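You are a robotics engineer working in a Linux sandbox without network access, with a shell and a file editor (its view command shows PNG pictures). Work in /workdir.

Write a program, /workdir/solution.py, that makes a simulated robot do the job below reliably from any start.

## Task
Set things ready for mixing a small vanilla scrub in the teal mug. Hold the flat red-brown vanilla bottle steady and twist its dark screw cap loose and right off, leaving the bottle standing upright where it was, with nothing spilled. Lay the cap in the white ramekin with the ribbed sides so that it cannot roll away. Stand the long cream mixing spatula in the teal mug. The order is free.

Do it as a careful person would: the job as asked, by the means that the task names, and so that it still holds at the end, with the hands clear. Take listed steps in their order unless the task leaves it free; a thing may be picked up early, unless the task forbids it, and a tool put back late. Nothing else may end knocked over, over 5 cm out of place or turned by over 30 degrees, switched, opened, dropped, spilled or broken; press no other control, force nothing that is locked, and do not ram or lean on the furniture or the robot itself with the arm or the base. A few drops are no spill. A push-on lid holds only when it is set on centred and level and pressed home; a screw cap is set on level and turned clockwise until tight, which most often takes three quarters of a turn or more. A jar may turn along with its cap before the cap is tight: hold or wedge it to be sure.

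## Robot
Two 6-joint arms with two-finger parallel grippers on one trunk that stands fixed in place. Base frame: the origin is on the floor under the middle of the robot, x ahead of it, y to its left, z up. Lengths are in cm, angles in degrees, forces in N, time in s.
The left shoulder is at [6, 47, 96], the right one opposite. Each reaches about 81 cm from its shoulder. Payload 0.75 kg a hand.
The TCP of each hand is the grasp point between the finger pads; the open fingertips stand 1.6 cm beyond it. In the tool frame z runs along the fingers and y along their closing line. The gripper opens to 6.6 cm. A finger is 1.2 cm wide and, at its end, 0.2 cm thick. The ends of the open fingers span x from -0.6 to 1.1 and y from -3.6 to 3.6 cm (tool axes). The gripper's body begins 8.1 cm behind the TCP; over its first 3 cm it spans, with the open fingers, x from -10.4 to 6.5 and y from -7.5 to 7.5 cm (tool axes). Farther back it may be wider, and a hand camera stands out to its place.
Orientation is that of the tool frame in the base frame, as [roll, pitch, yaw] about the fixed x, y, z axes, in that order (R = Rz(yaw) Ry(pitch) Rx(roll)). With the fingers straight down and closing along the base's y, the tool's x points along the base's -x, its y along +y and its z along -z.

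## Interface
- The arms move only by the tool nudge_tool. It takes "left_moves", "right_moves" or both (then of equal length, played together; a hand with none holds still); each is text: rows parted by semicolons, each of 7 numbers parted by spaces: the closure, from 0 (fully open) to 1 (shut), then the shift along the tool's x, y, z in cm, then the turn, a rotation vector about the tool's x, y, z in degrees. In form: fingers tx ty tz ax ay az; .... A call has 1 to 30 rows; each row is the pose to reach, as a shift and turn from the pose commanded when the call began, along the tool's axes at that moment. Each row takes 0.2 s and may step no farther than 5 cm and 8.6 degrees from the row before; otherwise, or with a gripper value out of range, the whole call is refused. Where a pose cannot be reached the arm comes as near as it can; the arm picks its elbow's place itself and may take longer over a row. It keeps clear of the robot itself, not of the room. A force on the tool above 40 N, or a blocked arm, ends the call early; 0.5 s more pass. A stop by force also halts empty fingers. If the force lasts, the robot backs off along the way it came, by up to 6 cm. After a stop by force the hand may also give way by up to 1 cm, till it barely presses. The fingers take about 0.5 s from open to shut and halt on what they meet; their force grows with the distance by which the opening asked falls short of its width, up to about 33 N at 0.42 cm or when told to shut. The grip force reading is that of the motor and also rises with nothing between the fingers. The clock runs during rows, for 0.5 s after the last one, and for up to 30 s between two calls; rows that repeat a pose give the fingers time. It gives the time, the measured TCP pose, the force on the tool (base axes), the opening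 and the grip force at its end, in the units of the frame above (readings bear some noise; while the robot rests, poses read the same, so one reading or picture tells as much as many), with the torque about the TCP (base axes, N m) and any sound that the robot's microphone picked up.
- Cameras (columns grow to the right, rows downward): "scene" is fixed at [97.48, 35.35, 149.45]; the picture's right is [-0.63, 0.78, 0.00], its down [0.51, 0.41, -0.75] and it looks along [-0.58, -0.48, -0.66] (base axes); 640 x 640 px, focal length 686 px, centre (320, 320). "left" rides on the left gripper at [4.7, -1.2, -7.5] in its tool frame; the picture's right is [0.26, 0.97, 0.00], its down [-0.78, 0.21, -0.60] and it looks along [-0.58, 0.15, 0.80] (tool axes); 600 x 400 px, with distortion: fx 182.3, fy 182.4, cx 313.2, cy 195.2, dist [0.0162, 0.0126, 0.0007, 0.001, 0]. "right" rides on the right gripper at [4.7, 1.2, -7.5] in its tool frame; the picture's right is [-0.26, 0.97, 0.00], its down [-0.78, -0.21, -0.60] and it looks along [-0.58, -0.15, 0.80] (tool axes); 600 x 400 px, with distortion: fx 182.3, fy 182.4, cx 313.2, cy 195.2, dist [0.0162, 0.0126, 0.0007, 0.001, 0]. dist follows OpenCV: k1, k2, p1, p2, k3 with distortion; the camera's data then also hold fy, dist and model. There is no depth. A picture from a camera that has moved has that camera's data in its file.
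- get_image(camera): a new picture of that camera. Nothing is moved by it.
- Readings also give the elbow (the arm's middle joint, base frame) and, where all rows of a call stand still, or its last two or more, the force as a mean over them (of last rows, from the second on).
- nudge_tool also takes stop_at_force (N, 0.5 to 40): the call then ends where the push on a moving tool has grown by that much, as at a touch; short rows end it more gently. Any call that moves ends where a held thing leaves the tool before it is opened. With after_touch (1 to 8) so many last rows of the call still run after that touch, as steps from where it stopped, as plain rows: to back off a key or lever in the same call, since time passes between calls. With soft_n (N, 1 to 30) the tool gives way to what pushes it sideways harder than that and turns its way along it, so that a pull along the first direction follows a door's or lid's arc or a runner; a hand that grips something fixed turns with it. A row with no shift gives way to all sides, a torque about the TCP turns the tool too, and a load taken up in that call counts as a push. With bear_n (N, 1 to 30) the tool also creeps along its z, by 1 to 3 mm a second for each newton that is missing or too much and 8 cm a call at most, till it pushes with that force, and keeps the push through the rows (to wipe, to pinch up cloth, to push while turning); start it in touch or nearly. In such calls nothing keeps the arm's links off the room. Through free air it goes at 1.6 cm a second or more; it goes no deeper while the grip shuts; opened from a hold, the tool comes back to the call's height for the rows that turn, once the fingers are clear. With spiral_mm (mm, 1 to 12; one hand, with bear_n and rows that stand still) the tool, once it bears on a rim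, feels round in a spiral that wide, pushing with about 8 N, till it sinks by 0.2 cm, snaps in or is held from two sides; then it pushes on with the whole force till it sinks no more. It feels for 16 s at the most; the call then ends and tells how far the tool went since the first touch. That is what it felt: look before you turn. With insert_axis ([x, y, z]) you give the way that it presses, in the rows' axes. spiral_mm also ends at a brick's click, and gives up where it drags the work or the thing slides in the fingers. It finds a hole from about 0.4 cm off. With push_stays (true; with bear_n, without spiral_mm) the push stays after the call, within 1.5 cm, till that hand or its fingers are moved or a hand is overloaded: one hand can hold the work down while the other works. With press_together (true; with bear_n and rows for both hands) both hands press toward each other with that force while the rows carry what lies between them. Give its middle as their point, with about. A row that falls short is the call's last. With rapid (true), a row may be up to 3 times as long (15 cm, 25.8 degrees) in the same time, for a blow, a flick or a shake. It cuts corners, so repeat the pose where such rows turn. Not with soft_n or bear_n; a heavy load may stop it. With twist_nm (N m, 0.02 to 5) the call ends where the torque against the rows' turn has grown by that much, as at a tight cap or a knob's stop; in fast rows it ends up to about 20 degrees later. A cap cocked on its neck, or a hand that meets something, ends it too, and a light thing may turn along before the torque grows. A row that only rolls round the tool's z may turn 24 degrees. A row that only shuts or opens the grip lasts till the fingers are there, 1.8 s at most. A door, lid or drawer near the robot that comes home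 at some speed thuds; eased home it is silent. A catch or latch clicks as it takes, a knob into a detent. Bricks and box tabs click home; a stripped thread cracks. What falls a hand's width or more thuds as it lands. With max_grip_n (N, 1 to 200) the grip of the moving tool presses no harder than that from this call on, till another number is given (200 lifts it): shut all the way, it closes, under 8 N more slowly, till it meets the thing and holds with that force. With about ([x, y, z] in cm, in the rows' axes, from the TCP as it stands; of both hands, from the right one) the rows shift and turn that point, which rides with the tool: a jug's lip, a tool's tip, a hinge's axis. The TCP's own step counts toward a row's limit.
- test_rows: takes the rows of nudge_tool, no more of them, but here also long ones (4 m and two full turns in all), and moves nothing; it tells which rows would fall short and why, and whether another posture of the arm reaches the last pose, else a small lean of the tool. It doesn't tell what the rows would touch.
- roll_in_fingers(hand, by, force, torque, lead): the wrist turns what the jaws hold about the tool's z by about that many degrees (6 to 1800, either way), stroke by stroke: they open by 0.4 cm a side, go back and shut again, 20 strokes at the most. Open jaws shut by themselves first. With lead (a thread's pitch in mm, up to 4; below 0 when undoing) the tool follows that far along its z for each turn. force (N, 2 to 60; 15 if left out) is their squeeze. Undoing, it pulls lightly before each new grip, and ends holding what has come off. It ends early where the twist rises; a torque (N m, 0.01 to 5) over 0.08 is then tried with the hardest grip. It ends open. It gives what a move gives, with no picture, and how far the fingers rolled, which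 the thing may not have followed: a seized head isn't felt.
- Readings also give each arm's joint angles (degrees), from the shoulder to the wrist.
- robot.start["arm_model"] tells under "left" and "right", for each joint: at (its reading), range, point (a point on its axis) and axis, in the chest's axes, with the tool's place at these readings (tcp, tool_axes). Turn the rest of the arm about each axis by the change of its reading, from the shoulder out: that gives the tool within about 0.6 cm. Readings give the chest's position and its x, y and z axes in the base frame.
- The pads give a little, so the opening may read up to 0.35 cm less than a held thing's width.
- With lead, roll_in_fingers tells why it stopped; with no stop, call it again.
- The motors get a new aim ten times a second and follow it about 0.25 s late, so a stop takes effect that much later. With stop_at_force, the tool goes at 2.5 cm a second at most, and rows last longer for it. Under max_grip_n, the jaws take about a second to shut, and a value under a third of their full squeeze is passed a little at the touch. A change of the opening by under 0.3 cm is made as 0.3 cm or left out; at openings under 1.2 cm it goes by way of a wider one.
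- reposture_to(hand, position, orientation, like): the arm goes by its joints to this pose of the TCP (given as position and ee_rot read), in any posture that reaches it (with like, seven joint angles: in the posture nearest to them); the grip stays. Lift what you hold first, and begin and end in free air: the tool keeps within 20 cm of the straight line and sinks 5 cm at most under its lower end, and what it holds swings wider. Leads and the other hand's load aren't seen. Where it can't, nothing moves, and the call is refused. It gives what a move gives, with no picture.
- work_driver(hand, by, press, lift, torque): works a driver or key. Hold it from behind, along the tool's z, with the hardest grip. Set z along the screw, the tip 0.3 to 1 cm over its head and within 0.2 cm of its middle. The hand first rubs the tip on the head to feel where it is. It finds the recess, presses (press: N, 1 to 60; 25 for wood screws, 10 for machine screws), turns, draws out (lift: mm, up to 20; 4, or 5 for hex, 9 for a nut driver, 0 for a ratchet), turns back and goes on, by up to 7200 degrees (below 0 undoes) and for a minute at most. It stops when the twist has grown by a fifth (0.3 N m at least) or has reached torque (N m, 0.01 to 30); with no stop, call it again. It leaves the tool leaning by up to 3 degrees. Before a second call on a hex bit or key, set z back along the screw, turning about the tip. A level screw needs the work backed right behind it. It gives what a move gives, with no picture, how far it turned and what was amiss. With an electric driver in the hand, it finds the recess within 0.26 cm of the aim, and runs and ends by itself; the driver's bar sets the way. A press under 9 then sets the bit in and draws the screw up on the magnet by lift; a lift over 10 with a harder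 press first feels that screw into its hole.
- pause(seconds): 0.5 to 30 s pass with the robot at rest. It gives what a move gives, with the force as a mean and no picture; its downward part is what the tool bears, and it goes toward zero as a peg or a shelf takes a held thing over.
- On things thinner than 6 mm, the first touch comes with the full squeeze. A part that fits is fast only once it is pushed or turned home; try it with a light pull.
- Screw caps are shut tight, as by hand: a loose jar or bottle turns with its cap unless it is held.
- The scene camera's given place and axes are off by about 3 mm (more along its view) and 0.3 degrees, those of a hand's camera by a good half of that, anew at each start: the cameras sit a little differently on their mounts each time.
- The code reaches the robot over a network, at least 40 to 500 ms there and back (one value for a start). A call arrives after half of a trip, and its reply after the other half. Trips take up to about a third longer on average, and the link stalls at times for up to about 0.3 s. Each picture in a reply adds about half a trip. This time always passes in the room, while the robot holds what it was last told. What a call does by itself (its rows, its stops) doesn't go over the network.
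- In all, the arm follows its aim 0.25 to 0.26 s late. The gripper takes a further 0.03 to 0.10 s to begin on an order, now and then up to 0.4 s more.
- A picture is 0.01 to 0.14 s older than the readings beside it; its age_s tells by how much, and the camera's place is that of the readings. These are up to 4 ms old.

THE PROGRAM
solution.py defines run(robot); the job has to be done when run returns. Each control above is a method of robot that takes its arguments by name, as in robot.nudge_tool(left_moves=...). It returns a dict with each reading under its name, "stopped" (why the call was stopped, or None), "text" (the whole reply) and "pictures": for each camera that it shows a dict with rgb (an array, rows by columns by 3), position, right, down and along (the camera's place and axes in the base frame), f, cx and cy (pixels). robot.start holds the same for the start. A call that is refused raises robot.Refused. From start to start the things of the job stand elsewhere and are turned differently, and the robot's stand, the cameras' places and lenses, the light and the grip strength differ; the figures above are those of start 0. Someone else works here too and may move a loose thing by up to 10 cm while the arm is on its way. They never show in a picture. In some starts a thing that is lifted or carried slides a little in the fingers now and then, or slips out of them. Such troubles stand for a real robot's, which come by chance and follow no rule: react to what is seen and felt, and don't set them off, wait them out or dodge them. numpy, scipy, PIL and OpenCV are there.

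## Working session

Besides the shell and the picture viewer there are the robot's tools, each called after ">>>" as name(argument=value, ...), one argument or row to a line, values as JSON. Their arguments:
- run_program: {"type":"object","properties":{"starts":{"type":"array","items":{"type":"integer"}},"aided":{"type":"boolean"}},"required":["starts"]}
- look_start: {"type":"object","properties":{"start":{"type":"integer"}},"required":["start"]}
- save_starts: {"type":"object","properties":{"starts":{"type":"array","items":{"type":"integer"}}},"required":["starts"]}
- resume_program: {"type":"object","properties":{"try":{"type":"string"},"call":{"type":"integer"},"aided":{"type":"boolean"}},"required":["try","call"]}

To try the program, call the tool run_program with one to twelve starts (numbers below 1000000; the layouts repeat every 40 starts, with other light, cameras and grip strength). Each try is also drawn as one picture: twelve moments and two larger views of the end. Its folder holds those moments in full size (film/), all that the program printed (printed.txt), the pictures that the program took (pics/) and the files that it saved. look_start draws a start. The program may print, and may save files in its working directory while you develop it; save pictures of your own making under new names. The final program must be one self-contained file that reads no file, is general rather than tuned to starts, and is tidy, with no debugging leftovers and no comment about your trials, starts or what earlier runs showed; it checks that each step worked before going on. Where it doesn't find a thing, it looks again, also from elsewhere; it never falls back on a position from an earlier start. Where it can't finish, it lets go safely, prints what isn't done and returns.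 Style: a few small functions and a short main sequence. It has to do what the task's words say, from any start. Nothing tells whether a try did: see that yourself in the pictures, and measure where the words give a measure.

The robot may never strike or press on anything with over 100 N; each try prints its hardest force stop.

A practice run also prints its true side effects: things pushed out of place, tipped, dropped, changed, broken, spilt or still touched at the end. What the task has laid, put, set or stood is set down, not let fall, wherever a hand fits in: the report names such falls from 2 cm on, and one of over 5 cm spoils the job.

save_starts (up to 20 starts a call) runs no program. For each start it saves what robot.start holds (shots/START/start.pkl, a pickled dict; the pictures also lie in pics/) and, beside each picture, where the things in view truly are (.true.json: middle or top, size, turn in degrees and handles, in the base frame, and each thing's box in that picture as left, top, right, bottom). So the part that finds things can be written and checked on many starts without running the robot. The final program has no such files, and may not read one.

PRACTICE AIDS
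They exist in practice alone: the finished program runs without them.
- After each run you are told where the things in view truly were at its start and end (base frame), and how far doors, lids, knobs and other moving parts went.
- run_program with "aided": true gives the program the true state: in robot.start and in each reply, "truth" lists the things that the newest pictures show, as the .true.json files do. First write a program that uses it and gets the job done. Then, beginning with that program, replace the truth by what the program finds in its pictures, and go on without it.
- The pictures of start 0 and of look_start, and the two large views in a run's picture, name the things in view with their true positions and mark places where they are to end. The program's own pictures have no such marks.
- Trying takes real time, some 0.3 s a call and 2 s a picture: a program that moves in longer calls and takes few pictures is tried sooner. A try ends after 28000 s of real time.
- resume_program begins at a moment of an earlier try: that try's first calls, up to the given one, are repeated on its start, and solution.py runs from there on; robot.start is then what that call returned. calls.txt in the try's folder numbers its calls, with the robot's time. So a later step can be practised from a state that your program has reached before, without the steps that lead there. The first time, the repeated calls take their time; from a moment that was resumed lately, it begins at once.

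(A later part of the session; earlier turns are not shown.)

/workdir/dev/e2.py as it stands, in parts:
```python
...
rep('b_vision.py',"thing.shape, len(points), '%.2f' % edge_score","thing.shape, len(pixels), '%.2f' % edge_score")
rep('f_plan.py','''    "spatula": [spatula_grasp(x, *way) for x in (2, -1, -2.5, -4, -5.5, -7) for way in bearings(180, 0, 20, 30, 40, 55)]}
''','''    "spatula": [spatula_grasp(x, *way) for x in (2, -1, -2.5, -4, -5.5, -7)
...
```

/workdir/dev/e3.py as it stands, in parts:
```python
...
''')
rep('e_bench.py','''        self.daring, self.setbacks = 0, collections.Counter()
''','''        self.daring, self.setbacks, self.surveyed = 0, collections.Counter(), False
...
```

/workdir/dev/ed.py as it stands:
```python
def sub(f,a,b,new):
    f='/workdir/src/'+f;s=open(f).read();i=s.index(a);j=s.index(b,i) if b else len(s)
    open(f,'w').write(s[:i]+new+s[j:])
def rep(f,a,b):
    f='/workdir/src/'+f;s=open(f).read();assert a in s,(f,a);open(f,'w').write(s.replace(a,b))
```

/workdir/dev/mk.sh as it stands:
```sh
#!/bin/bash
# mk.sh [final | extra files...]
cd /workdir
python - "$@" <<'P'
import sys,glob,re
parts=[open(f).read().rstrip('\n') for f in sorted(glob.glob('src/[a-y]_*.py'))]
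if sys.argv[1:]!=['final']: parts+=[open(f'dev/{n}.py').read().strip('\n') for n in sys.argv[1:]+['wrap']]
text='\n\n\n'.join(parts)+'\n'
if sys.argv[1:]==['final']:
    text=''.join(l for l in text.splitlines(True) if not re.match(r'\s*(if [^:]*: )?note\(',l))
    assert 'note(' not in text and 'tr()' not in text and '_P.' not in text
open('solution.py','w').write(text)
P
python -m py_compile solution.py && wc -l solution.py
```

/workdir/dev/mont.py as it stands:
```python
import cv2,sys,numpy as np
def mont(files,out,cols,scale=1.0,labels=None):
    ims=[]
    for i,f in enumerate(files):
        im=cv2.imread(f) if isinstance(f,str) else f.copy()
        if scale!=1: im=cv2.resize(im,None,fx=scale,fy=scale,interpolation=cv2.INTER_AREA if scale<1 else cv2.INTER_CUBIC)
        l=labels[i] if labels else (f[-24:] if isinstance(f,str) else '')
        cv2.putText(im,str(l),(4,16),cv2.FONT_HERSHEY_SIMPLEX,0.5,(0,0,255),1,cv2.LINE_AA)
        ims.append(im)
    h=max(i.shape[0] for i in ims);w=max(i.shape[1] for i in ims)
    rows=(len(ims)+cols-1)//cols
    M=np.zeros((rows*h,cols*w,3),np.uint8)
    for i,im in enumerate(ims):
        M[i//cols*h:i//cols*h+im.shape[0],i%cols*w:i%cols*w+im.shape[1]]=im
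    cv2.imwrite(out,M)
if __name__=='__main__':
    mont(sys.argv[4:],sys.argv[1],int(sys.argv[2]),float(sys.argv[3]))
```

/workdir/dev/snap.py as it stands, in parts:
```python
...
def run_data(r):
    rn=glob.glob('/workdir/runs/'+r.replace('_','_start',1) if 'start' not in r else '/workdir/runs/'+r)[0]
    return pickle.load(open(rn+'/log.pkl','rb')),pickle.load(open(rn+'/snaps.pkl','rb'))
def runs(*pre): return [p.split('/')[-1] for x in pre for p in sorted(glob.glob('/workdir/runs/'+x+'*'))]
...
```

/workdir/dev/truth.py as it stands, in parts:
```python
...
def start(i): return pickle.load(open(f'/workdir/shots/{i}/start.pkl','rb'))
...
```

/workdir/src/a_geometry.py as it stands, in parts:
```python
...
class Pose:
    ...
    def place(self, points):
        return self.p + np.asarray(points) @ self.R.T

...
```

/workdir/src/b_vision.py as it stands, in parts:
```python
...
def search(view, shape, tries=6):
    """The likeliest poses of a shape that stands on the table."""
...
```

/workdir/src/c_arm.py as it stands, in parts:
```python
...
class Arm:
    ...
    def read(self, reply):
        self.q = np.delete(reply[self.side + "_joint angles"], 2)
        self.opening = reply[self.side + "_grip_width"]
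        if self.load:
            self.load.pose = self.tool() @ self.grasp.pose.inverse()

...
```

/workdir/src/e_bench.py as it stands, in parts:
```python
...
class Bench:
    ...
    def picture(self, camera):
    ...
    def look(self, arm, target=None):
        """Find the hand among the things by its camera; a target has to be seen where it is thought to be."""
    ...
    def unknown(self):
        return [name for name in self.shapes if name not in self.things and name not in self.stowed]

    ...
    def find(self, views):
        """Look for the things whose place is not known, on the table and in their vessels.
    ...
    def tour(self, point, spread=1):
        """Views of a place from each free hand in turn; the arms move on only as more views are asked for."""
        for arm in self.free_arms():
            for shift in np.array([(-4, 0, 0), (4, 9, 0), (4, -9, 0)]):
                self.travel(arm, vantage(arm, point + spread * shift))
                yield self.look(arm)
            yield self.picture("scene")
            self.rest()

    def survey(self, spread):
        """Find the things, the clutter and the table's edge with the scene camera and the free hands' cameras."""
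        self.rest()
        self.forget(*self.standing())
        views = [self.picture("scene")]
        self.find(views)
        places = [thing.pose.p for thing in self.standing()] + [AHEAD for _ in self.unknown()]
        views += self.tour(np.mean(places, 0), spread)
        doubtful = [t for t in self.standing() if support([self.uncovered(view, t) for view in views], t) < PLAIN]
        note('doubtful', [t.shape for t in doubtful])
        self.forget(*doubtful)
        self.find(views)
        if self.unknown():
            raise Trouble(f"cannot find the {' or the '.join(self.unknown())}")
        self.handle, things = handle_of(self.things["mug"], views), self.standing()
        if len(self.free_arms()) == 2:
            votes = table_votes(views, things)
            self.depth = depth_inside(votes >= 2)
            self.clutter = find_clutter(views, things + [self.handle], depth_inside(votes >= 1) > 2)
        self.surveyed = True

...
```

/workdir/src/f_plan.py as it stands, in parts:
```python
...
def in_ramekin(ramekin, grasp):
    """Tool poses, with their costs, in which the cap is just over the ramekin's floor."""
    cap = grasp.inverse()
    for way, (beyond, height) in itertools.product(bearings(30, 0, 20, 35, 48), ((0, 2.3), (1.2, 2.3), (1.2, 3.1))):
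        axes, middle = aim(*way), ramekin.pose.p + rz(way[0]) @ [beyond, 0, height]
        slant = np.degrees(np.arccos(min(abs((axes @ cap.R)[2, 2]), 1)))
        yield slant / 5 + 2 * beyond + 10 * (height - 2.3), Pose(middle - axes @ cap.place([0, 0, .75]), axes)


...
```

```bash
cd /workdir && grep -v "missing\|check " runs/033_start107/notes.txt | head -60 | cut -c1-200; echo; grep "stow \|let_go\|put_in\|cap_in\|plan_" runs/033_start101/notes.txt | cut -c1-200; grep -h crossed runs/033_*/notes.txt; ls runs/033_start101 | tr '\n' ' '; cat dev/sm.py
```

```text
[2] swing left [ 0.   0.1  0.1 -0.2 -0.2  0. ]
[4] swing right [ 0.1 -0.4  0.3 -0.2 -0.1  0. ]
[5] find mug 1 0.7036090359350008 [40.56 -5.88 76.  ]
[5] find bottle 1 0.9944658219724676 [56.99  9.62 76.  ]
[5] find ramekin 1 1.0469402849622829 [32.52  3.67 76.  ]
[5] find spatula 1 0.9224301340667982 [52.4  17.59 76.  ]
[7] swing left [ 0.15 -0.15  0.1   0.1   0.05 -0.2 ]
[8] look left [-0.55 -0.59 -0.21 -1.23  1.02 -2.12  0.12  0.27  0.07 -0.01  0.04 -0.13] None
[10] swing left [ 0.02  0.25 -0.51 -0.12  0.31 -0.11]
[11] look left [-0.57 -0.51 -0.18 -1.26  0.67 -2.23  0.01  0.43  0.01  0.23 -0.03 -0.25] None
[13] swing left [ 0.01 -0.11  0.13  0.24 -0.25  0.18]
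[14] look left [-0.1  -0.32 -0.27 -1.57  0.48 -1.6  -0.02  0.51 -0.04  0.18  0.33 -0.47] None
[17] swing left [ 0.2 -0.7 -0.2 -0.1  0.  -0.2]
[19] swing right [-0.09  0.11 -0.24  0.2   0.26 -0.2 ]
[20] look right [ 0.17  0.73  0.1  -4.64  0.21 -1.13  0.22  0.44  0.03 -0.38 -0.11 -0.03] None
[22] swing right [ 0.09  0.34  0.22 -0.07 -0.51 -0.02]
[23] look right [ 1.01  0.74  0.06 -5.75  0.53 -0.31  0.28  0.65  0.06 -0.52  0.35  0.45] None
[25] swing right [ 0.05 -0.18  0.45 -0.02 -0.4  -0.19]
[26] look right [ 1.25  0.83  0.1  -6.    0.32 -0.    0.39  0.67  0.02 -0.73  0.25  0.31] None
[29] swing right [ 0.  -0.8  0.   0.   0.4 -0.4]
[29] doubtful []
[29] find mug 9 0.46172327149880177 [40.58 -5.88 76.  ]
[29] TROUBLE cannot find the mug
[32] find mug 1 0.7443828457478087 [40.59 -5.88 76.  ]
[32] find bottle 1 0.9952185236566136 [56.99  9.62 76.  ]
[32] find ramekin 1 1.043712596088365 [32.52  3.66 76.  ]
[32] find spatula 1 0.9158870132632446 [52.39 17.58 76.  ]
[34] swing left [-0.2  -0.18  0.14  0.19 -0.33 -0.03]
[35] look left [-0.08 -0.29 -0.33 -1.57  0.65 -1.5   0.26  0.58 -0.02  0.13  0.29 -0.41] None
[37] swing left [-0.08  0.53 -1.01 -0.08  0.63  0.02]
[38] look left [-0.03 -0.24 -0.35 -1.61  0.43 -1.46  0.25  0.65 -0.08  0.43  0.24 -0.3 ] None
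[40] swing left [-0.11 -0.03 -0.13 -0.04 -0.19 -0.25]
[41] look left [ 0.24 -0.12 -0.44 -1.79  0.37 -1.11  0.27  0.58 -0.12  0.55  0.52 -0.58] None
[44] swing left [ 0.1 -0.7 -0.1 -0.2  0.   0. ]
[46] swing right [ 0.08 -0.11  0.06 -0.1   0.09  0.24]
[47] look right [ 1.31  0.8   0.02 -6.04  0.64 -0.    0.57  0.77  0.12 -0.98  0.11  0.42] None
[49] swing right [-0.13  0.36 -0.51  0.27  0.07 -0.11]
[50] look right [ 1.58  0.8  -0.02 -6.29  0.78  0.33  0.61  0.82  0.12 -0.97  0.32  0.65] None
[52] swing right [ 0.11  0.07  0.22  0.06  0.09 -0.3 ]
[53] look right [ 1.61  0.8  -0.02 -6.25  0.78  0.34  0.66  0.87  0.09 -0.99  0.24  0.57] None
[56] swing right [ 0.  -0.8 -0.2  0.   0.1  0.2]
[56] doubtful []
[56] find mug 9 0.6492364005848874 [40.55 -6.13 76.  ]
[56] plan_uncapping 156.3 ('left', 2.5, np.float64(60.0), array([-13.,  -7., -60.]), True)
[59] crossed left [-0.22 -0.96 -0.49 -1.86  0.92  1.77] 4
[61] swing left [ 0.29  0.    0.43  2.34 -0.68 -1.01]
[63] look left [ 0.34 -0.02 -0.38 -2.09  0.44 -1.19 -0.01  0.52 -0.25  0.41  0.13 -0.39] [57.11  9.54 76.  ]
[65] look left [ 0.32  0.   -0.43 -2.06  0.48 -1.3  -0.03  0.46 -0.31  0.61 -0.   -0.16] [57.05  9.53 76.  ]
[69] look left [ 0.32  0.02 -0.42 -2.08  0.48 -1.33 -0.03  0.44 -0.31  0.81  0.06 -0.06] [57.03  9.53 76.  ]
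[71] at [ 0.03  0.07  0.1  -0.33 -0.21  0.08]
[72] took capped bottle 2.46 [-0.04  0.08  0.04 -0.12 -0.24 -0.15] ext [56.8, 8.7, 81.1] 143.0 cap [56.8, 8.7, 85.8] 143.0 pat [52.1, 16.8, 76.2] 45.0
[77] set [ 0.3  -0.35  1.58 -1.03 -0.33  0.19] 2.46 ext [43.6, 1.1, 81.1] 82.0 cap [43.6, 1.1, 85.8] 82.0 pat [52.1, 16.8, 76.2] 45.0
[82] swing right [-0.01 -0.2   0.29 -0.15  0.   -0.02]
[83] look right [ 1.52  0.8  -0.08 -6.11  0.83  0.29  0.67  0.92  0.01 -1.04  0.18  0.38] None
[85] look right [ 1.53  0.82 -0.13 -6.09  0.87  0.3   0.72  0.95 -0.04 -1.01  0.43  0.39] None
[88] look right [ 1.56  0.79 -0.13 -6.14  0.86  0.3   0.71  1.01 -0.04 -0.86  0.31  0.49] None
[90] stroke 0 2.23 [ 0.03  0.07 -0.21] ext [43.9, 0.9, 81.1] 83.0 cap [43.8, 0.9, 85.8] 83.0 pat [52.1, 16.8, 76.2] 45.0
[91] turned [ 0.09  0.03 -0.12] [ 0.2  -0.29 -0.05] ext [43.9, 0.8, 81.1] 83.0 cap [43.8, 0.9, 85.8] 133.0 pat [52.1, 16.8, 76.2] 45.0
[95] stroke 50.0 2.23 [-0.06 -0.06 -0.18] ext [43.9, 0.8, 81.1] 83.0 cap [43.8, 0.8, 85.8] 133.0 pat [52.1, 16.8, 76.2] 45.0
[96] turned [ 0.02 -0.08 -0.17] [ 0.14 -0.37 -0.03] ext [43.8, 0.8, 81.1] 83.0 cap [43.8, 0.8, 85.9] -177.0 pat [52.1, 16.8, 76.2] 45.0

[29] plan_uncapping 136.4 ('left', 4.6, np.float64(25.0), array([-6., -1.,  0.]), False)
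[49] let_go [2.6  4.17 4.46 6.13 8.16]
[52] plan_uncapping 33.8 ('right', 2.5, np.float64(68.0), array([0., 0., 0.]), True)
[117] let_go [1.59 4.25 3.89 4.65 6.8 ]
[122] put_in 26.1 inf None
[134] stow [ 0.01 -0.02  0.03 -0.19  0.06 -0.19] ext [47.5, 5.2, 81.1] 52.0 cap [30.2, 4.3, 78.4] -24.0 pat [43.1, 15.7, 76.2] 130.0
[136] let_go [2.21 3.82 4.2  5.27 9.49]
[142] cap_in left 0.09895724
[162] let_go [2.59 3.94 4.32 6.26 8.11]
[165] plan_stowing 18.1 spatula ('left', np.float64(-6.0), np.float64(20.0), None, None)
[183] put_in 9.6 inf None
[201] stow [-0.    0.01 -0.25  0.24 -0.09 -0.14] ext [53.2, 6.1, 81.1] 51.0 cap [29.4, 4.4, 78.0] -91.0 pat [50.9, -13.2, 85.5] 117.0
[203] let_go [1.23 2.72 2.81 3.54 7.18]
[32] crossed right [-0.07 -1.26  0.66  3.    0.58 -2.49] 3
[112] crossed right [ 0.09  1.3  -0.15  1.18 -0.29 -1.65] 4
[134] crossed left [-0.18  0.58  0.64 -0.69  0.07  0.74] 5
[155] crossed left [-0.1   1.17 -0.25 -1.58 -0.3   1.57] 4
[55] crossed right [-0.18 -0.97 -0.38 -0.17  0.64 -0.1 ] 4
[120] crossed right [ 0.    0.96  0.48  1.64 -0.15 -1.54] 4
[32] crossed left [ 0.16 -0.92  0.5   1.17  0.29 -1.22] 4
[107] crossed left [-0.27  1.05 -0.29  2.43 -0.63 -2.47] 3
[55] crossed left [ 0.02 -1.03  0.59  1.32  0.99 -1.6 ] 4
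[117] crossed left [-0.07  1.3  -0.47  1.4  -0.43 -1.79] 3
[247] crossed right [ 0.16 -0.34 -0.41 -1.31  0.38  2.1 ] 5
[268] crossed right [-0.18  0.19  0.59  0.15 -0.19 -0.26] 3
[59] crossed left [-0.22 -0.96 -0.49 -1.86  0.92  1.77] 4
[161] crossed left [ 0.03  0.32  0.41 -0.64 -0.14  0.93] 4
[32] crossed left [-0.08 -0.96  0.56  0.21  0.63 -0.3 ] 4
[98] crossed left [-0.13  1.07 -0.37 -0.45 -0.73  0.18] 4
[32] crossed left [-0.06 -1.06 -0.33  1.75  0.93 -1.75] 4
[101] crossed left [ 0.27  0.93  0.47 -1.97 -0.4   2.  ] 4
[208] crossed right [ 0.21  1.1  -0.49 -0.97  0.55  1.32] 8
[229] crossed right [-0.12 -0.64  0.67  0.14 -0.18 -0.18] 3
[32] crossed right [-0.09 -1.22 -0.38  0.46  0.64 -0.56] 4
[93] crossed right [ 0.13  1.13  0.25  1.36 -0.17 -1.73] 4
[131] crossed left [-0.15 -0.06  0.62  0.17  0.33 -0.61] 3
[152] crossed left [ 0.1   1.37 -0.6  -1.07 -0.07  1.13] 4
[56] crossed right [-0.16 -0.99  0.42 -1.04  0.67  0.9 ] 4
[139] crossed right [ 0.23  1.23 -0.53  0.83  0.07 -0.77] 4
[184] crossed left [-0.14  0.96 -0.29 -1.07  0.71  0.98] 4
[206] crossed left [ 0.14  1.22 -0.4   0.45 -0.   -0.53] 4
calls.txt film film.png log.pkl notes.txt ov_005_scene.jpg ov_008_left.jpg ov_011_left.jpg ov_014_left.jpg ov_015_scene.jpg ov_020_right.jpg ov_023_right.jpg ov_026_right.jpg ov_027_scene.jpg ov_033_scene.jpg ov_034_left.jpg ov_036_left.jpg ov_038_left.jpg ov_058_scene.jpg ov_059_right.jpg ov_061_right.jpg ov_063_right.jpg ov_070_left.jpg ov_072_left.jpg ov_075_left.jpg ov_110_right.jpg ov_112_right.jpg ov_125_scene.jpg ov_126_left.jpg ov_129_scene.jpg ov_130_left.jpg ov_132_scene.jpg ov_133_left.jpg ov_139_left.jpg ov_142_scene.jpg ov_146_scene.jpg ov_147_left.jpg ov_149_left.jpg ov_153_left.jpg ov_169_scene.jpg ov_170_left.jpg ov_172_left.jpg ov_177_left.jpg ov_181_scene.jpg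 ov_182_left.jpg ov_183_right.jpg ov_187_scene.jpg ov_188_left.jpg ov_189_right.jpg ov_190_scene.jpg ov_191_left.jpg ov_193_scene.jpg ov_194_left.jpg ov_199_scene.jpg ov_200_left.jpg ov_206_left.jpg ov_210_scene.jpg ov_211_scene.jpg pics printed.txt snaps.pkl solution.py import sys,glob,cv2
from mont import mont
# sm.py cols scale RUN:idx,idx ...
ims=[];lab=[]
for a in sys.argv[3:]:
    r,ks=a.split(':');r=r.replace('_','_start');rn=glob.glob('/workdir/runs/'+r)[0]
    for k in ks.split(','):
        im=cv2.imread(glob.glob(rn+'/ov_%03d_*'%int(k))[0])
        ims.append(cv2.resize(im,(400,400),interpolation=cv2.INTER_AREA) if im.shape[0]==640 and len(sys.argv[2])<4 else im);lab.append(r[9:]+' '+k)
mont(ims,'/workdir/dev/z.png',int(sys.argv[1]),float(sys.argv[2]),lab)
```

```bash
cd /workdir/dev && python sm.py 3 1 033_107:5,8,11,15,20,23,26,27,35
```

```text
(no output)
```

View /workdir/dev/z.png

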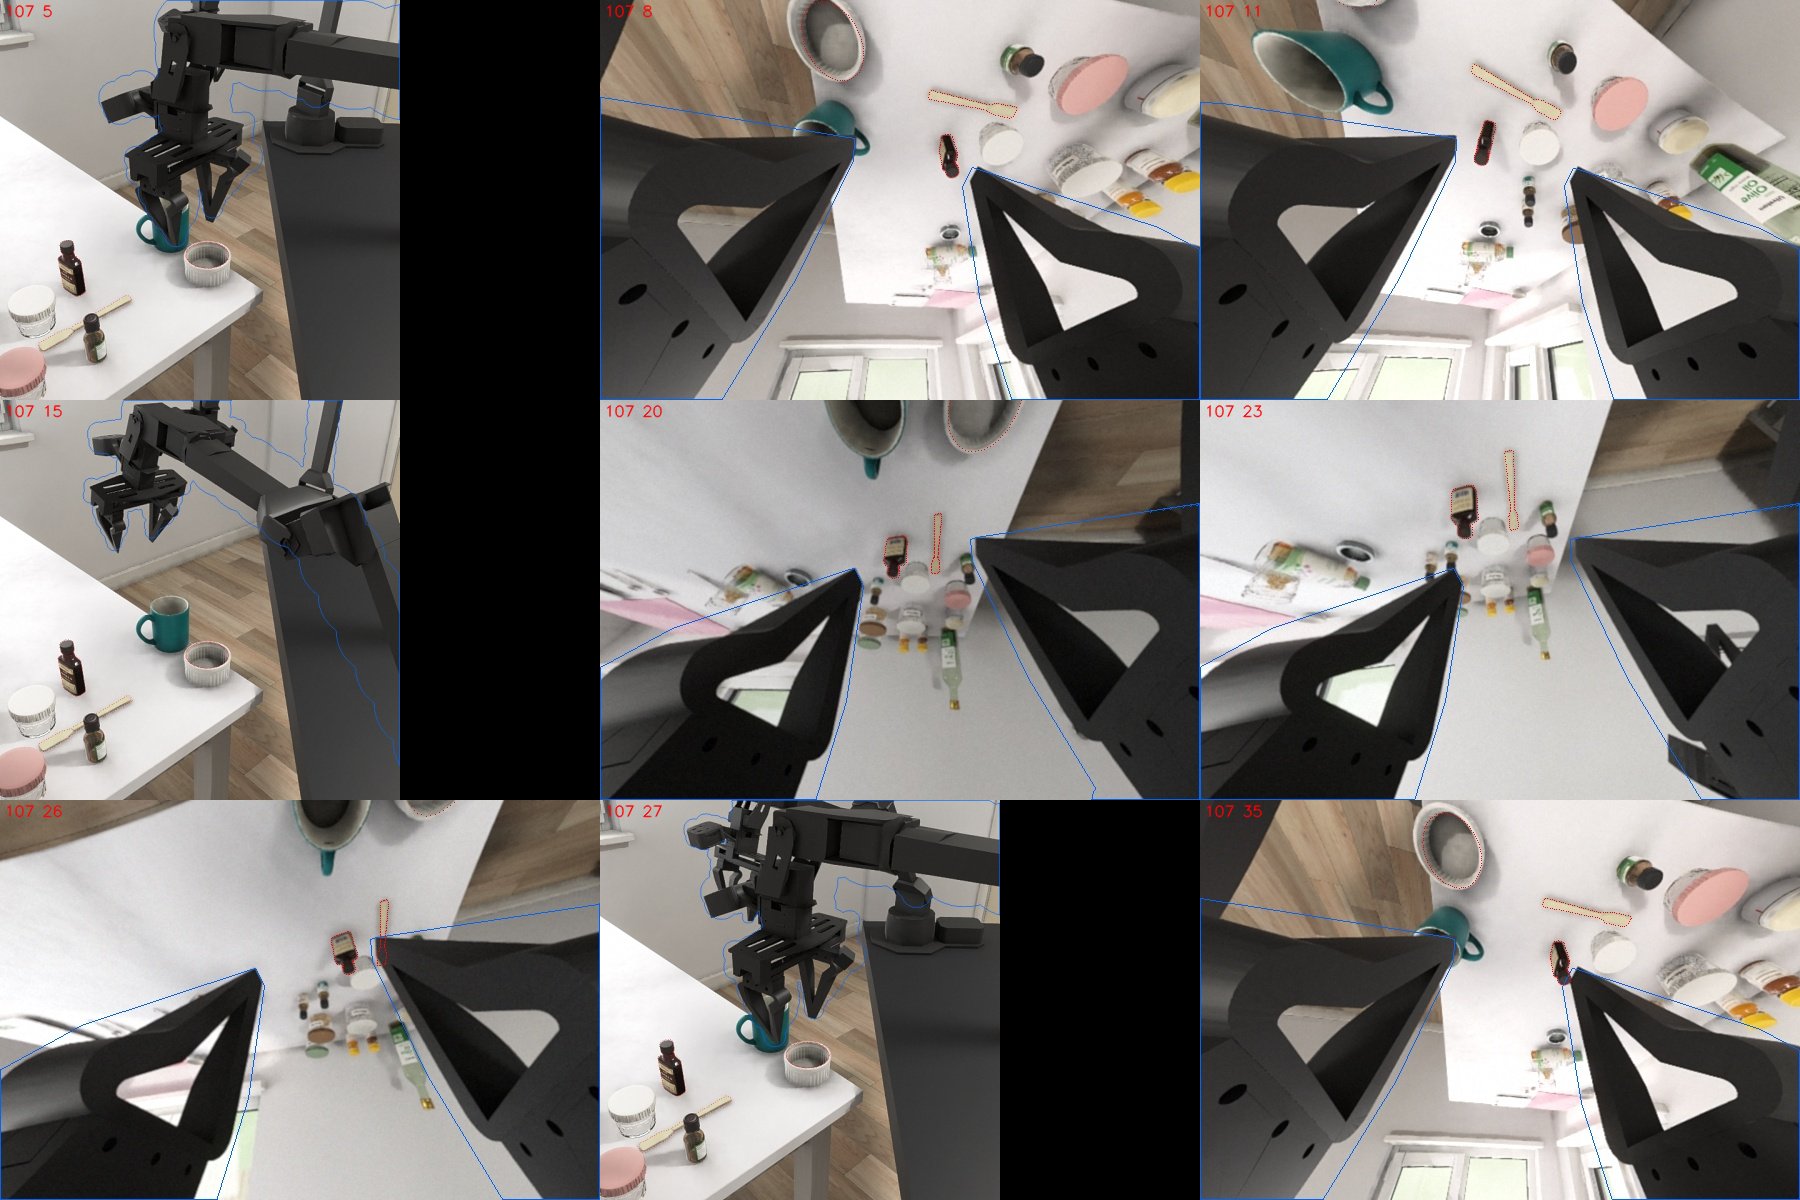

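```bash
cd /workdir/dev && cat > s10.py <<'E'
from snap import *
import re
names={'mug':'mug','bottle':'vanilla extract bottle','ramekin':'ramekin','spatula':'mixing spatula','cap':'vanilla cap'}
good={n:[] for n in names}
for r in runs('028','029','030','031','032','033'):
    for l in open('/workdir/runs/'+r+'/notes.txt'):
        m=re.match(r'\[(\d+)\] find (\w+) (\d+) (\S+) \[(.*)\]',l)
        if m:
            k,n,nv,sc,p=int(m[1]),m[2],int(m[3]),float(m[4]),np.array(m[5].split(),float)
            L,S=run_data(r);t=None
            for _,_,o in L[k::-1]+L[k:]:
                t=next((x for x in o.get('truth',[]) if x['name']==names[n]),None)
                if t: break
            e=np.linalg.norm(p[:2]-t['centre'][:2]) if t else 99
            if e>4 and sc>.5: print('FALSE',r,k,n,nv,'%.2f %.0f'%(sc,e))
            elif e<=4 and (sc<.85 or nv>1): print('  weak/multi',r,k,n,nv,'%.2f %.1f'%(sc,e))
        if 'doubtful' in l and '[]' not in l: print('   ',r,l.strip())
E
python s10.py
```

```text
    028_start83 [278] doubtful ['bottle']
    028_start83 [321] doubtful ['bottle']
FALSE 029_start84 5 ramekin 1 0.57 43
  weak/multi 029_start84 29 ramekin 9 0.99 1.0
  weak/multi 029_start84 29 spatula 9 0.97 0.8
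FALSE 029_start85 5 ramekin 1 0.54 57
  weak/multi 029_start85 29 ramekin 9 1.04 0.5
    029_start86 [29] doubtful ['ramekin']
  weak/multi 029_start86 29 ramekin 9 0.83 0.3
  weak/multi 029_start89 5 spatula 1 0.62 0.5
FALSE 029_start89 116 bottle 1 0.65 22
  weak/multi 029_start89 116 spatula 1 0.62 0.6
    029_start89 [128] doubtful ['bottle']
FALSE 029_start89 128 bottle 5 0.58 53
FALSE 029_start89 131 bottle 1 0.65 22
  weak/multi 029_start89 131 spatula 1 0.62 0.5
    029_start89 [143] doubtful ['bottle']
FALSE 029_start89 143 bottle 5 0.65 51
FALSE 029_start89 152 bottle 1 0.65 24
  weak/multi 029_start89 152 spatula 1 0.62 0.5
    029_start89 [164] doubtful ['bottle']
FALSE 029_start89 164 bottle 5 0.71 48
FALSE 029_start89 188 bottle 1 0.64 25
  weak/multi 029_start89 188 spatula 1 0.62 0.5
    029_start89 [212] doubtful ['bottle', 'ramekin', 'spatula']
FALSE 029_start89 212 bottle 9 0.61 65
  weak/multi 029_start89 212 ramekin 9 0.86 0.6
  weak/multi 029_start89 212 spatula 9 0.80 0.6
FALSE 029_start89 233 bottle 1 0.64 25
  weak/multi 029_start89 233 spatula 1 0.68 0.6
    029_start89 [257] doubtful ['bottle', 'ramekin', 'spatula']
FALSE 029_start89 257 bottle 9 0.61 66
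  weak/multi 029_start89 257 ramekin 9 0.84 0.6
  weak/multi 029_start89 257 spatula 9 0.77 0.7
FALSE 029_start89 320 bottle 1 0.65 25
    029_start89 [344] doubtful ['mug', 'bottle', 'ramekin']
  weak/multi 029_start89 344 mug 9 0.85 2.1
FALSE 029_start89 344 bottle 9 0.52 65
  weak/multi 029_start89 344 ramekin 9 0.84 0.7
FALSE 029_start89 347 bottle 1 0.65 25
    029_start89 [371] doubtful ['bottle', 'ramekin']
FALSE 029_start89 371 bottle 9 0.51 63
  weak/multi 029_start89 371 ramekin 9 0.80 0.7
  weak/multi 029_start92 5 bottle 1 0.85 0.4
FALSE 030_start102 5 ramekin 1 0.65 44
FALSE 030_start102 5 spatula 1 0.67 45
    030_start102 [29] doubtful ['ramekin', 'spatula']
  weak/multi 030_start102 29 ramekin 9 0.95 0.1
  weak/multi 030_start102 29 spatula 9 1.09 0.3
FALSE 030_start102 32 ramekin 1 0.64 44
FALSE 030_start102 32 spatula 1 0.53 45
    030_start102 [56] doubtful ['ramekin']
  weak/multi 030_start102 56 spatula 9 1.05 0.3
FALSE 030_start102 59 ramekin 1 0.65 44
FALSE 030_start102 59 spatula 1 0.60 45
    030_start102 [83] doubtful ['ramekin', 'spatula']
  weak/multi 030_start102 83 spatula 9 0.91 0.1
FALSE 030_start102 86 ramekin 1 0.64 44
    030_start102 [110] doubtful ['capped', 'ramekin']
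  weak/multi 030_start102 110 bottle 9 0.86 0.3
FALSE 030_start102 110 ramekin 9 0.52 4
  weak/multi 030_start102 110 spatula 9 1.01 0.1
FALSE 030_start102 113 ramekin 1 0.65 44
    030_start102 [137] doubtful ['ramekin']
  weak/multi 030_start102 137 spatula 9 1.03 0.1
FALSE 030_start102 140 ramekin 1 0.65 44
FALSE 030_start102 140 spatula 1 0.50 44
    030_start102 [164] doubtful ['ramekin']
  weak/multi 030_start102 164 spatula 9 1.06 0.2
FALSE 030_start102 167 ramekin 1 0.64 44
FALSE 030_start102 167 spatula 1 0.56 44
    030_start102 [191] doubtful ['ramekin']
  weak/multi 030_start102 191 spatula 9 0.70 0.3
FALSE 030_start102 194 ramekin 1 0.64 44
FALSE 030_start102 194 spatula 1 0.53 45
    030_start102 [218] doubtful ['ramekin']
  weak/multi 030_start102 218 spatula 9 1.02 0.1
  weak/multi 030_start129 5 spatula 1 0.81 1.0
FALSE 030_start129 73 bottle 1 0.58 13
  weak/multi 030_start129 73 spatula 1 0.80 1.1
FALSE 030_start129 100 bottle 1 0.58 13
  weak/multi 030_start129 100 spatula 1 0.80 1.1
  weak/multi 030_start129 124 bottle 9 0.44 1.2
FALSE 030_start129 127 bottle 1 0.58 13
  weak/multi 030_start129 127 spatula 1 0.80 1.1
FALSE 030_start129 151 bottle 9 0.55 54
FALSE 030_start129 154 bottle 1 0.58 13
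  weak/multi 030_start129 154 spatula 1 0.80 1.1
FALSE 030_start129 181 bottle 1 0.58 13
  weak/multi 030_start129 181 spatula 1 0.80 1.1
  weak/multi 030_start129 205 bottle 9 0.42 1.3
FALSE 030_start129 208 bottle 1 0.58 13
  weak/multi 030_start129 208 spatula 1 0.80 1.1
FALSE 030_start129 232 bottle 9 0.55 54
FALSE 030_start129 235 bottle 1 0.58 13
  weak/multi 030_start129 235 spatula 1 0.80 1.1
  weak/multi 030_start129 259 bottle 9 0.44 0.8
  weak/multi 030_start89 5 spatula 1 0.62 0.6
  weak/multi 030_start89 167 spatula 1 0.62 0.5
FALSE 031_start102 5 ramekin 1 0.65 44
FALSE 031_start102 5 spatula 1 0.68 45
  weak/multi 031_start102 29 ramekin 9 0.82 0.1
  weak/multi 031_start102 29 spatula 9 1.02 0.4
  weak/multi 031_start129 5 spatula 1 0.81 1.0
  weak/multi 031_start97 5 bottle 1 0.85 0.6
    031_start97 [29] doubtful ['capped bottle']
  weak/multi 031_start97 29 bottle 9 0.88 0.5
    032_start100 [29] doubtful ['mug']
  weak/multi 032_start100 29 mug 9 0.92 1.9
  weak/multi 032_start100 129 cap 9 1.01 0.7
  weak/multi 032_start110 5 spatula 1 0.70 0.2
  weak/multi 032_start110 29 spatula 9 0.84 0.2
  weak/multi 032_start110 115 spatula 1 0.54 0.2
  weak/multi 032_start110 139 spatula 9 0.74 0.2
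FALSE 032_start110 139 cap 9 0.80 45
  weak/multi 032_start110 153 spatula 1 0.56 0.2
  weak/multi 032_start110 177 spatula 9 0.75 0.3
  weak/multi 032_start110 177 cap 9 0.67 0.2
  weak/multi 032_start110 180 spatula 1 0.54 0.2
  weak/multi 032_start110 204 spatula 9 0.84 0.3
  weak/multi 032_start110 207 spatula 1 0.54 0.2
  weak/multi 032_start110 231 spatula 9 0.81 0.3
  weak/multi 032_start110 234 spatula 1 0.56 0.2
  weak/multi 032_start110 258 spatula 9 0.84 0.2
  weak/multi 032_start110 258 cap 9 0.64 0.6
  weak/multi 032_start110 261 spatula 1 0.53 0.2
  weak/multi 032_start110 285 spatula 9 0.78 0.3
  weak/multi 032_start110 288 spatula 1 0.53 0.2
  weak/multi 032_start110 312 spatula 9 0.83 0.2
    032_start113 [29] doubtful ['capped bottle']
  weak/multi 032_start113 29 bottle 9 0.83 0.3
FALSE 032_start98 129 cap 9 0.57 68
FALSE 032_start98 156 cap 9 0.52 68
FALSE 032_start98 183 cap 9 0.52 68
FALSE 032_start98 210 cap 9 0.55 68
FALSE 032_start98 237 cap 9 0.52 68
FALSE 032_start98 291 cap 9 0.56 68
    033_start100 [29] doubtful ['mug']
  weak/multi 033_start100 29 mug 9 0.94 1.9
  weak/multi 033_start107 5 mug 1 0.70 1.0
  weak/multi 033_start107 29 mug 9 0.46 1.0
  weak/multi 033_start107 32 mug 1 0.74 1.0
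  weak/multi 033_start107 56 mug 9 0.65 1.1
  weak/multi 033_start110 5 spatula 1 0.70 0.2
  weak/multi 033_start110 29 spatula 9 0.85 0.3
```

```bash
cd /workdir/dev && cat > e4.py <<'E'
from ed import *
rep('e_bench.py','''        """Views of a place from each free hand in turn; the arms move on only as more views are asked for."""
''','''        """Views of a place from each free hand in turn; the arms move on only as more views are asked for.

        An arm that moves may uncover a missing thing to the scene camera.
        """
''')
rep('e_bench.py','''                yield self.look(arm)
''','''                if self.unknown():
                    self.find([self.picture("scene")])
                yield self.look(arm)
''')
E
python e4.py; cd .. && bash dev/mk.sh; python - <<'E'
import cv2,glob
ims=[cv2.imread(glob.glob('/workdir/runs/033_start101/ov_%d_*'%k)[0]) for k in (133,139)]
cv2.imwrite('/workdir/dev/z.png',cv2.resize(cv2.hconcat(ims),None,fx=1.5,fy=1.5))
E
```

```text
1843 solution.py
```

View /workdir/dev/z.png

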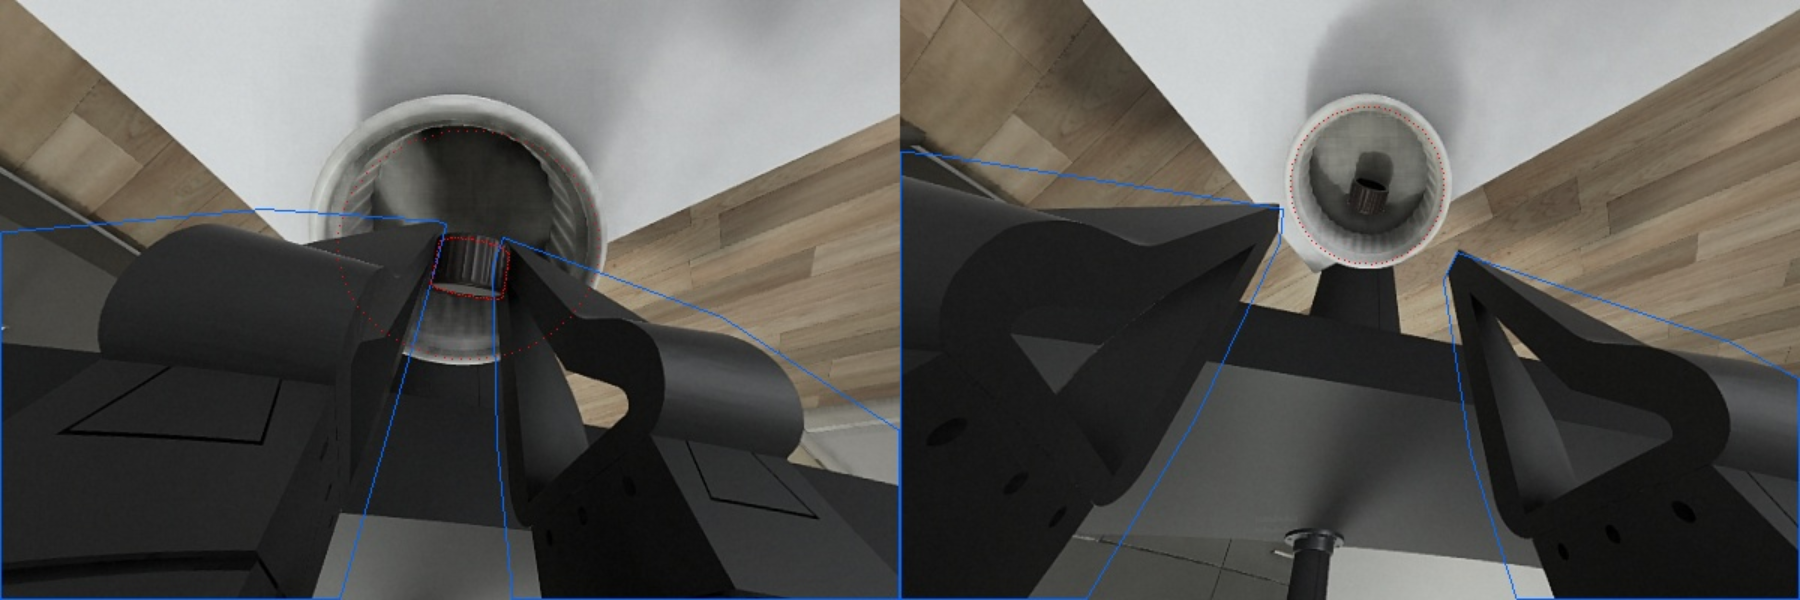

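```bash
cd /workdir/dev && cat > s11.py <<'E'
from snap import *
import re
out=[]
for r in runs('025','026','027','028','029','030','031','033'):
    txt=open('/workdir/runs/'+r+'/notes.txt').read()
    m=re.search(r'\[(\d+)\] stow ',txt)
    if not m: continue
    k=int(m[1]);L,S=run_data(r);s=S[max(j for j in S if j<=k)]
    if 'cap' not in s['things']: continue
    R=s['things']['cap'][2];slant=np.degrees(np.arccos(abs(R[2,2])))
    z=[t['centre'] for _,_,o in L[k:] for t in o.get('truth',[]) if t['name']=='vanilla cap']
    pi=re.findall(r'put_in (\S+) (\S+)',txt[:m.start()])[-1]
    if z: out.append((slant,r,z[0][2],z[-1][2],pi))
for o in sorted(out): print('%.0f'%o[0],*o[1:])
E
python s11.py | awk '$1>18 || $4>77.6'; python s11.py | wc -l
```

```text
0 025_start47 78.2 78.0 ('22.7', 'inf')
0 029_start89 80.8 78.2 ('22.1', 'inf')
19 026_start55 78.9 77.5 ('17.2', 'inf')
19 029_start123 78.7 77.5 ('17.2', 'inf')
19 027_start67 78.3 77.5 ('17.3', 'inf')
19 029_start159 78.5 77.5 ('17.3', 'inf')
19 026_start57 78.6 77.5 ('17.3', 'inf')
19 031_start91 78.3 77.5 ('17.3', 'inf')
19 027_start74 78.4 77.5 ('17.3', 'inf')
19 029_start149 78.3 77.5 ('16.6', 'inf')
19 027_start73 78.7 77.5 ('17.3', 'inf')
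19 028_start83 78.4 77.5 ('17.3', 'inf')
19 028_start88 78.5 77.5 ('18.6', 'inf')
19 031_start95 78.7 77.5 ('17.3', 'inf')
19 029_start92 78.3 77.5 ('17.3', 'inf')
20 033_start98 78.6 77.5 ('17.2', 'inf')
20 029_start85 78.5 77.5 ('17.9', 'inf')
20 030_start89 78.3 77.5 ('21.2', 'inf')
20 026_start58 78.7 77.5 ('17.3', 'inf')
20 031_start129 78.3 77.5 ('21.5', 'inf')
20 028_start109 78.1 77.5 ('18.2', 'inf')
20 031_start90 78.6 77.5 ('17.3', 'inf')
20 026_start61 78.3 77.5 ('17.5', 'inf')
20 028_start112 78.1 77.5 ('17.4', 'inf')
20 029_start84 78.3 77.5 ('17.4', 'inf')
20 031_start97 78.3 77.5 ('17.4', 'inf')
20 033_start107 78.1 77.5 ('17.3', 'inf')
20 025_start48 77.9 77.5 ('16.2', 'inf')
20 027_start78 78.4 77.5 ('17.3', 'inf')
20 031_start94 78.7 77.5 ('17.4', 'inf')
20 033_start99 78.5 77.5 ('18.0', 'inf')
20 033_start100 79.1 77.5 ('17.4', 'inf')
20 026_start60 79.3 77.5 ('17.5', 'inf')
20 030_start104 78.2 77.5 ('14.9', 'inf')
20 028_start87 78.4 77.5 ('17.5', 'inf')
20 026_start54 78.5 77.5 ('18.1', 'inf')
20 026_start59 78.2 77.5 ('17.5', 'inf')
21 025_start50 78.3 77.5 ('17.1', 'inf')
27 033_start111 78.5 77.5 ('34.4', 'inf')
28 025_start41 78.7 77.5 ('24.4', 'inf')
34 033_start105 78.3 77.5 ('22.3', 'inf')
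34 031_start93 78.4 77.5 ('22.4', 'inf')
35 027_start71 78.2 77.5 ('22.3', 'inf')
35 029_start86 78.3 77.5 ('23.2', 'inf')
35 027_start63 78.3 77.5 ('23.7', 'inf')
35 026_start56 78.1 77.5 ('22.5', 'inf')
40 025_start51 78.2 77.5 ('17.5', 'inf')
47 033_start101 78.4 78.0 ('26.1', 'inf')
48 026_start53 78.6 77.5 ('27.1', 'inf')
48 031_start96 78.3 77.5 ('27.2', 'inf')
68 025_start76 78.8 77.5 ('68.0', '77.1')
62
```

```bash
cd /workdir/dev && cat > e5.py <<'E'
from ed import *
rep('f_plan.py','''    """Tool poses, with their costs, in which the cap is just over the ramekin's floor."""
''','''    """Tool poses, with their costs, in which the cap is just over the ramekin's floor; steep, it may topple."""
''')
rep('f_plan.py','''        yield slant / 5 + 2 * beyond + 10 * (height - 2.3), Pose(middle - axes @ cap.place([0, 0, .75]), axes)
''','''        cost = slant / 5 + np.clip(slant - 36, 0, 12) + 2 * beyond + 10 * (height - 2.3)
        yield cost, Pose(middle - axes @ cap.place([0, 0, .75]), axes)
''')
E
python e5.py; cd .. && bash dev/mk.sh
```

```text
1844 solution.py
```

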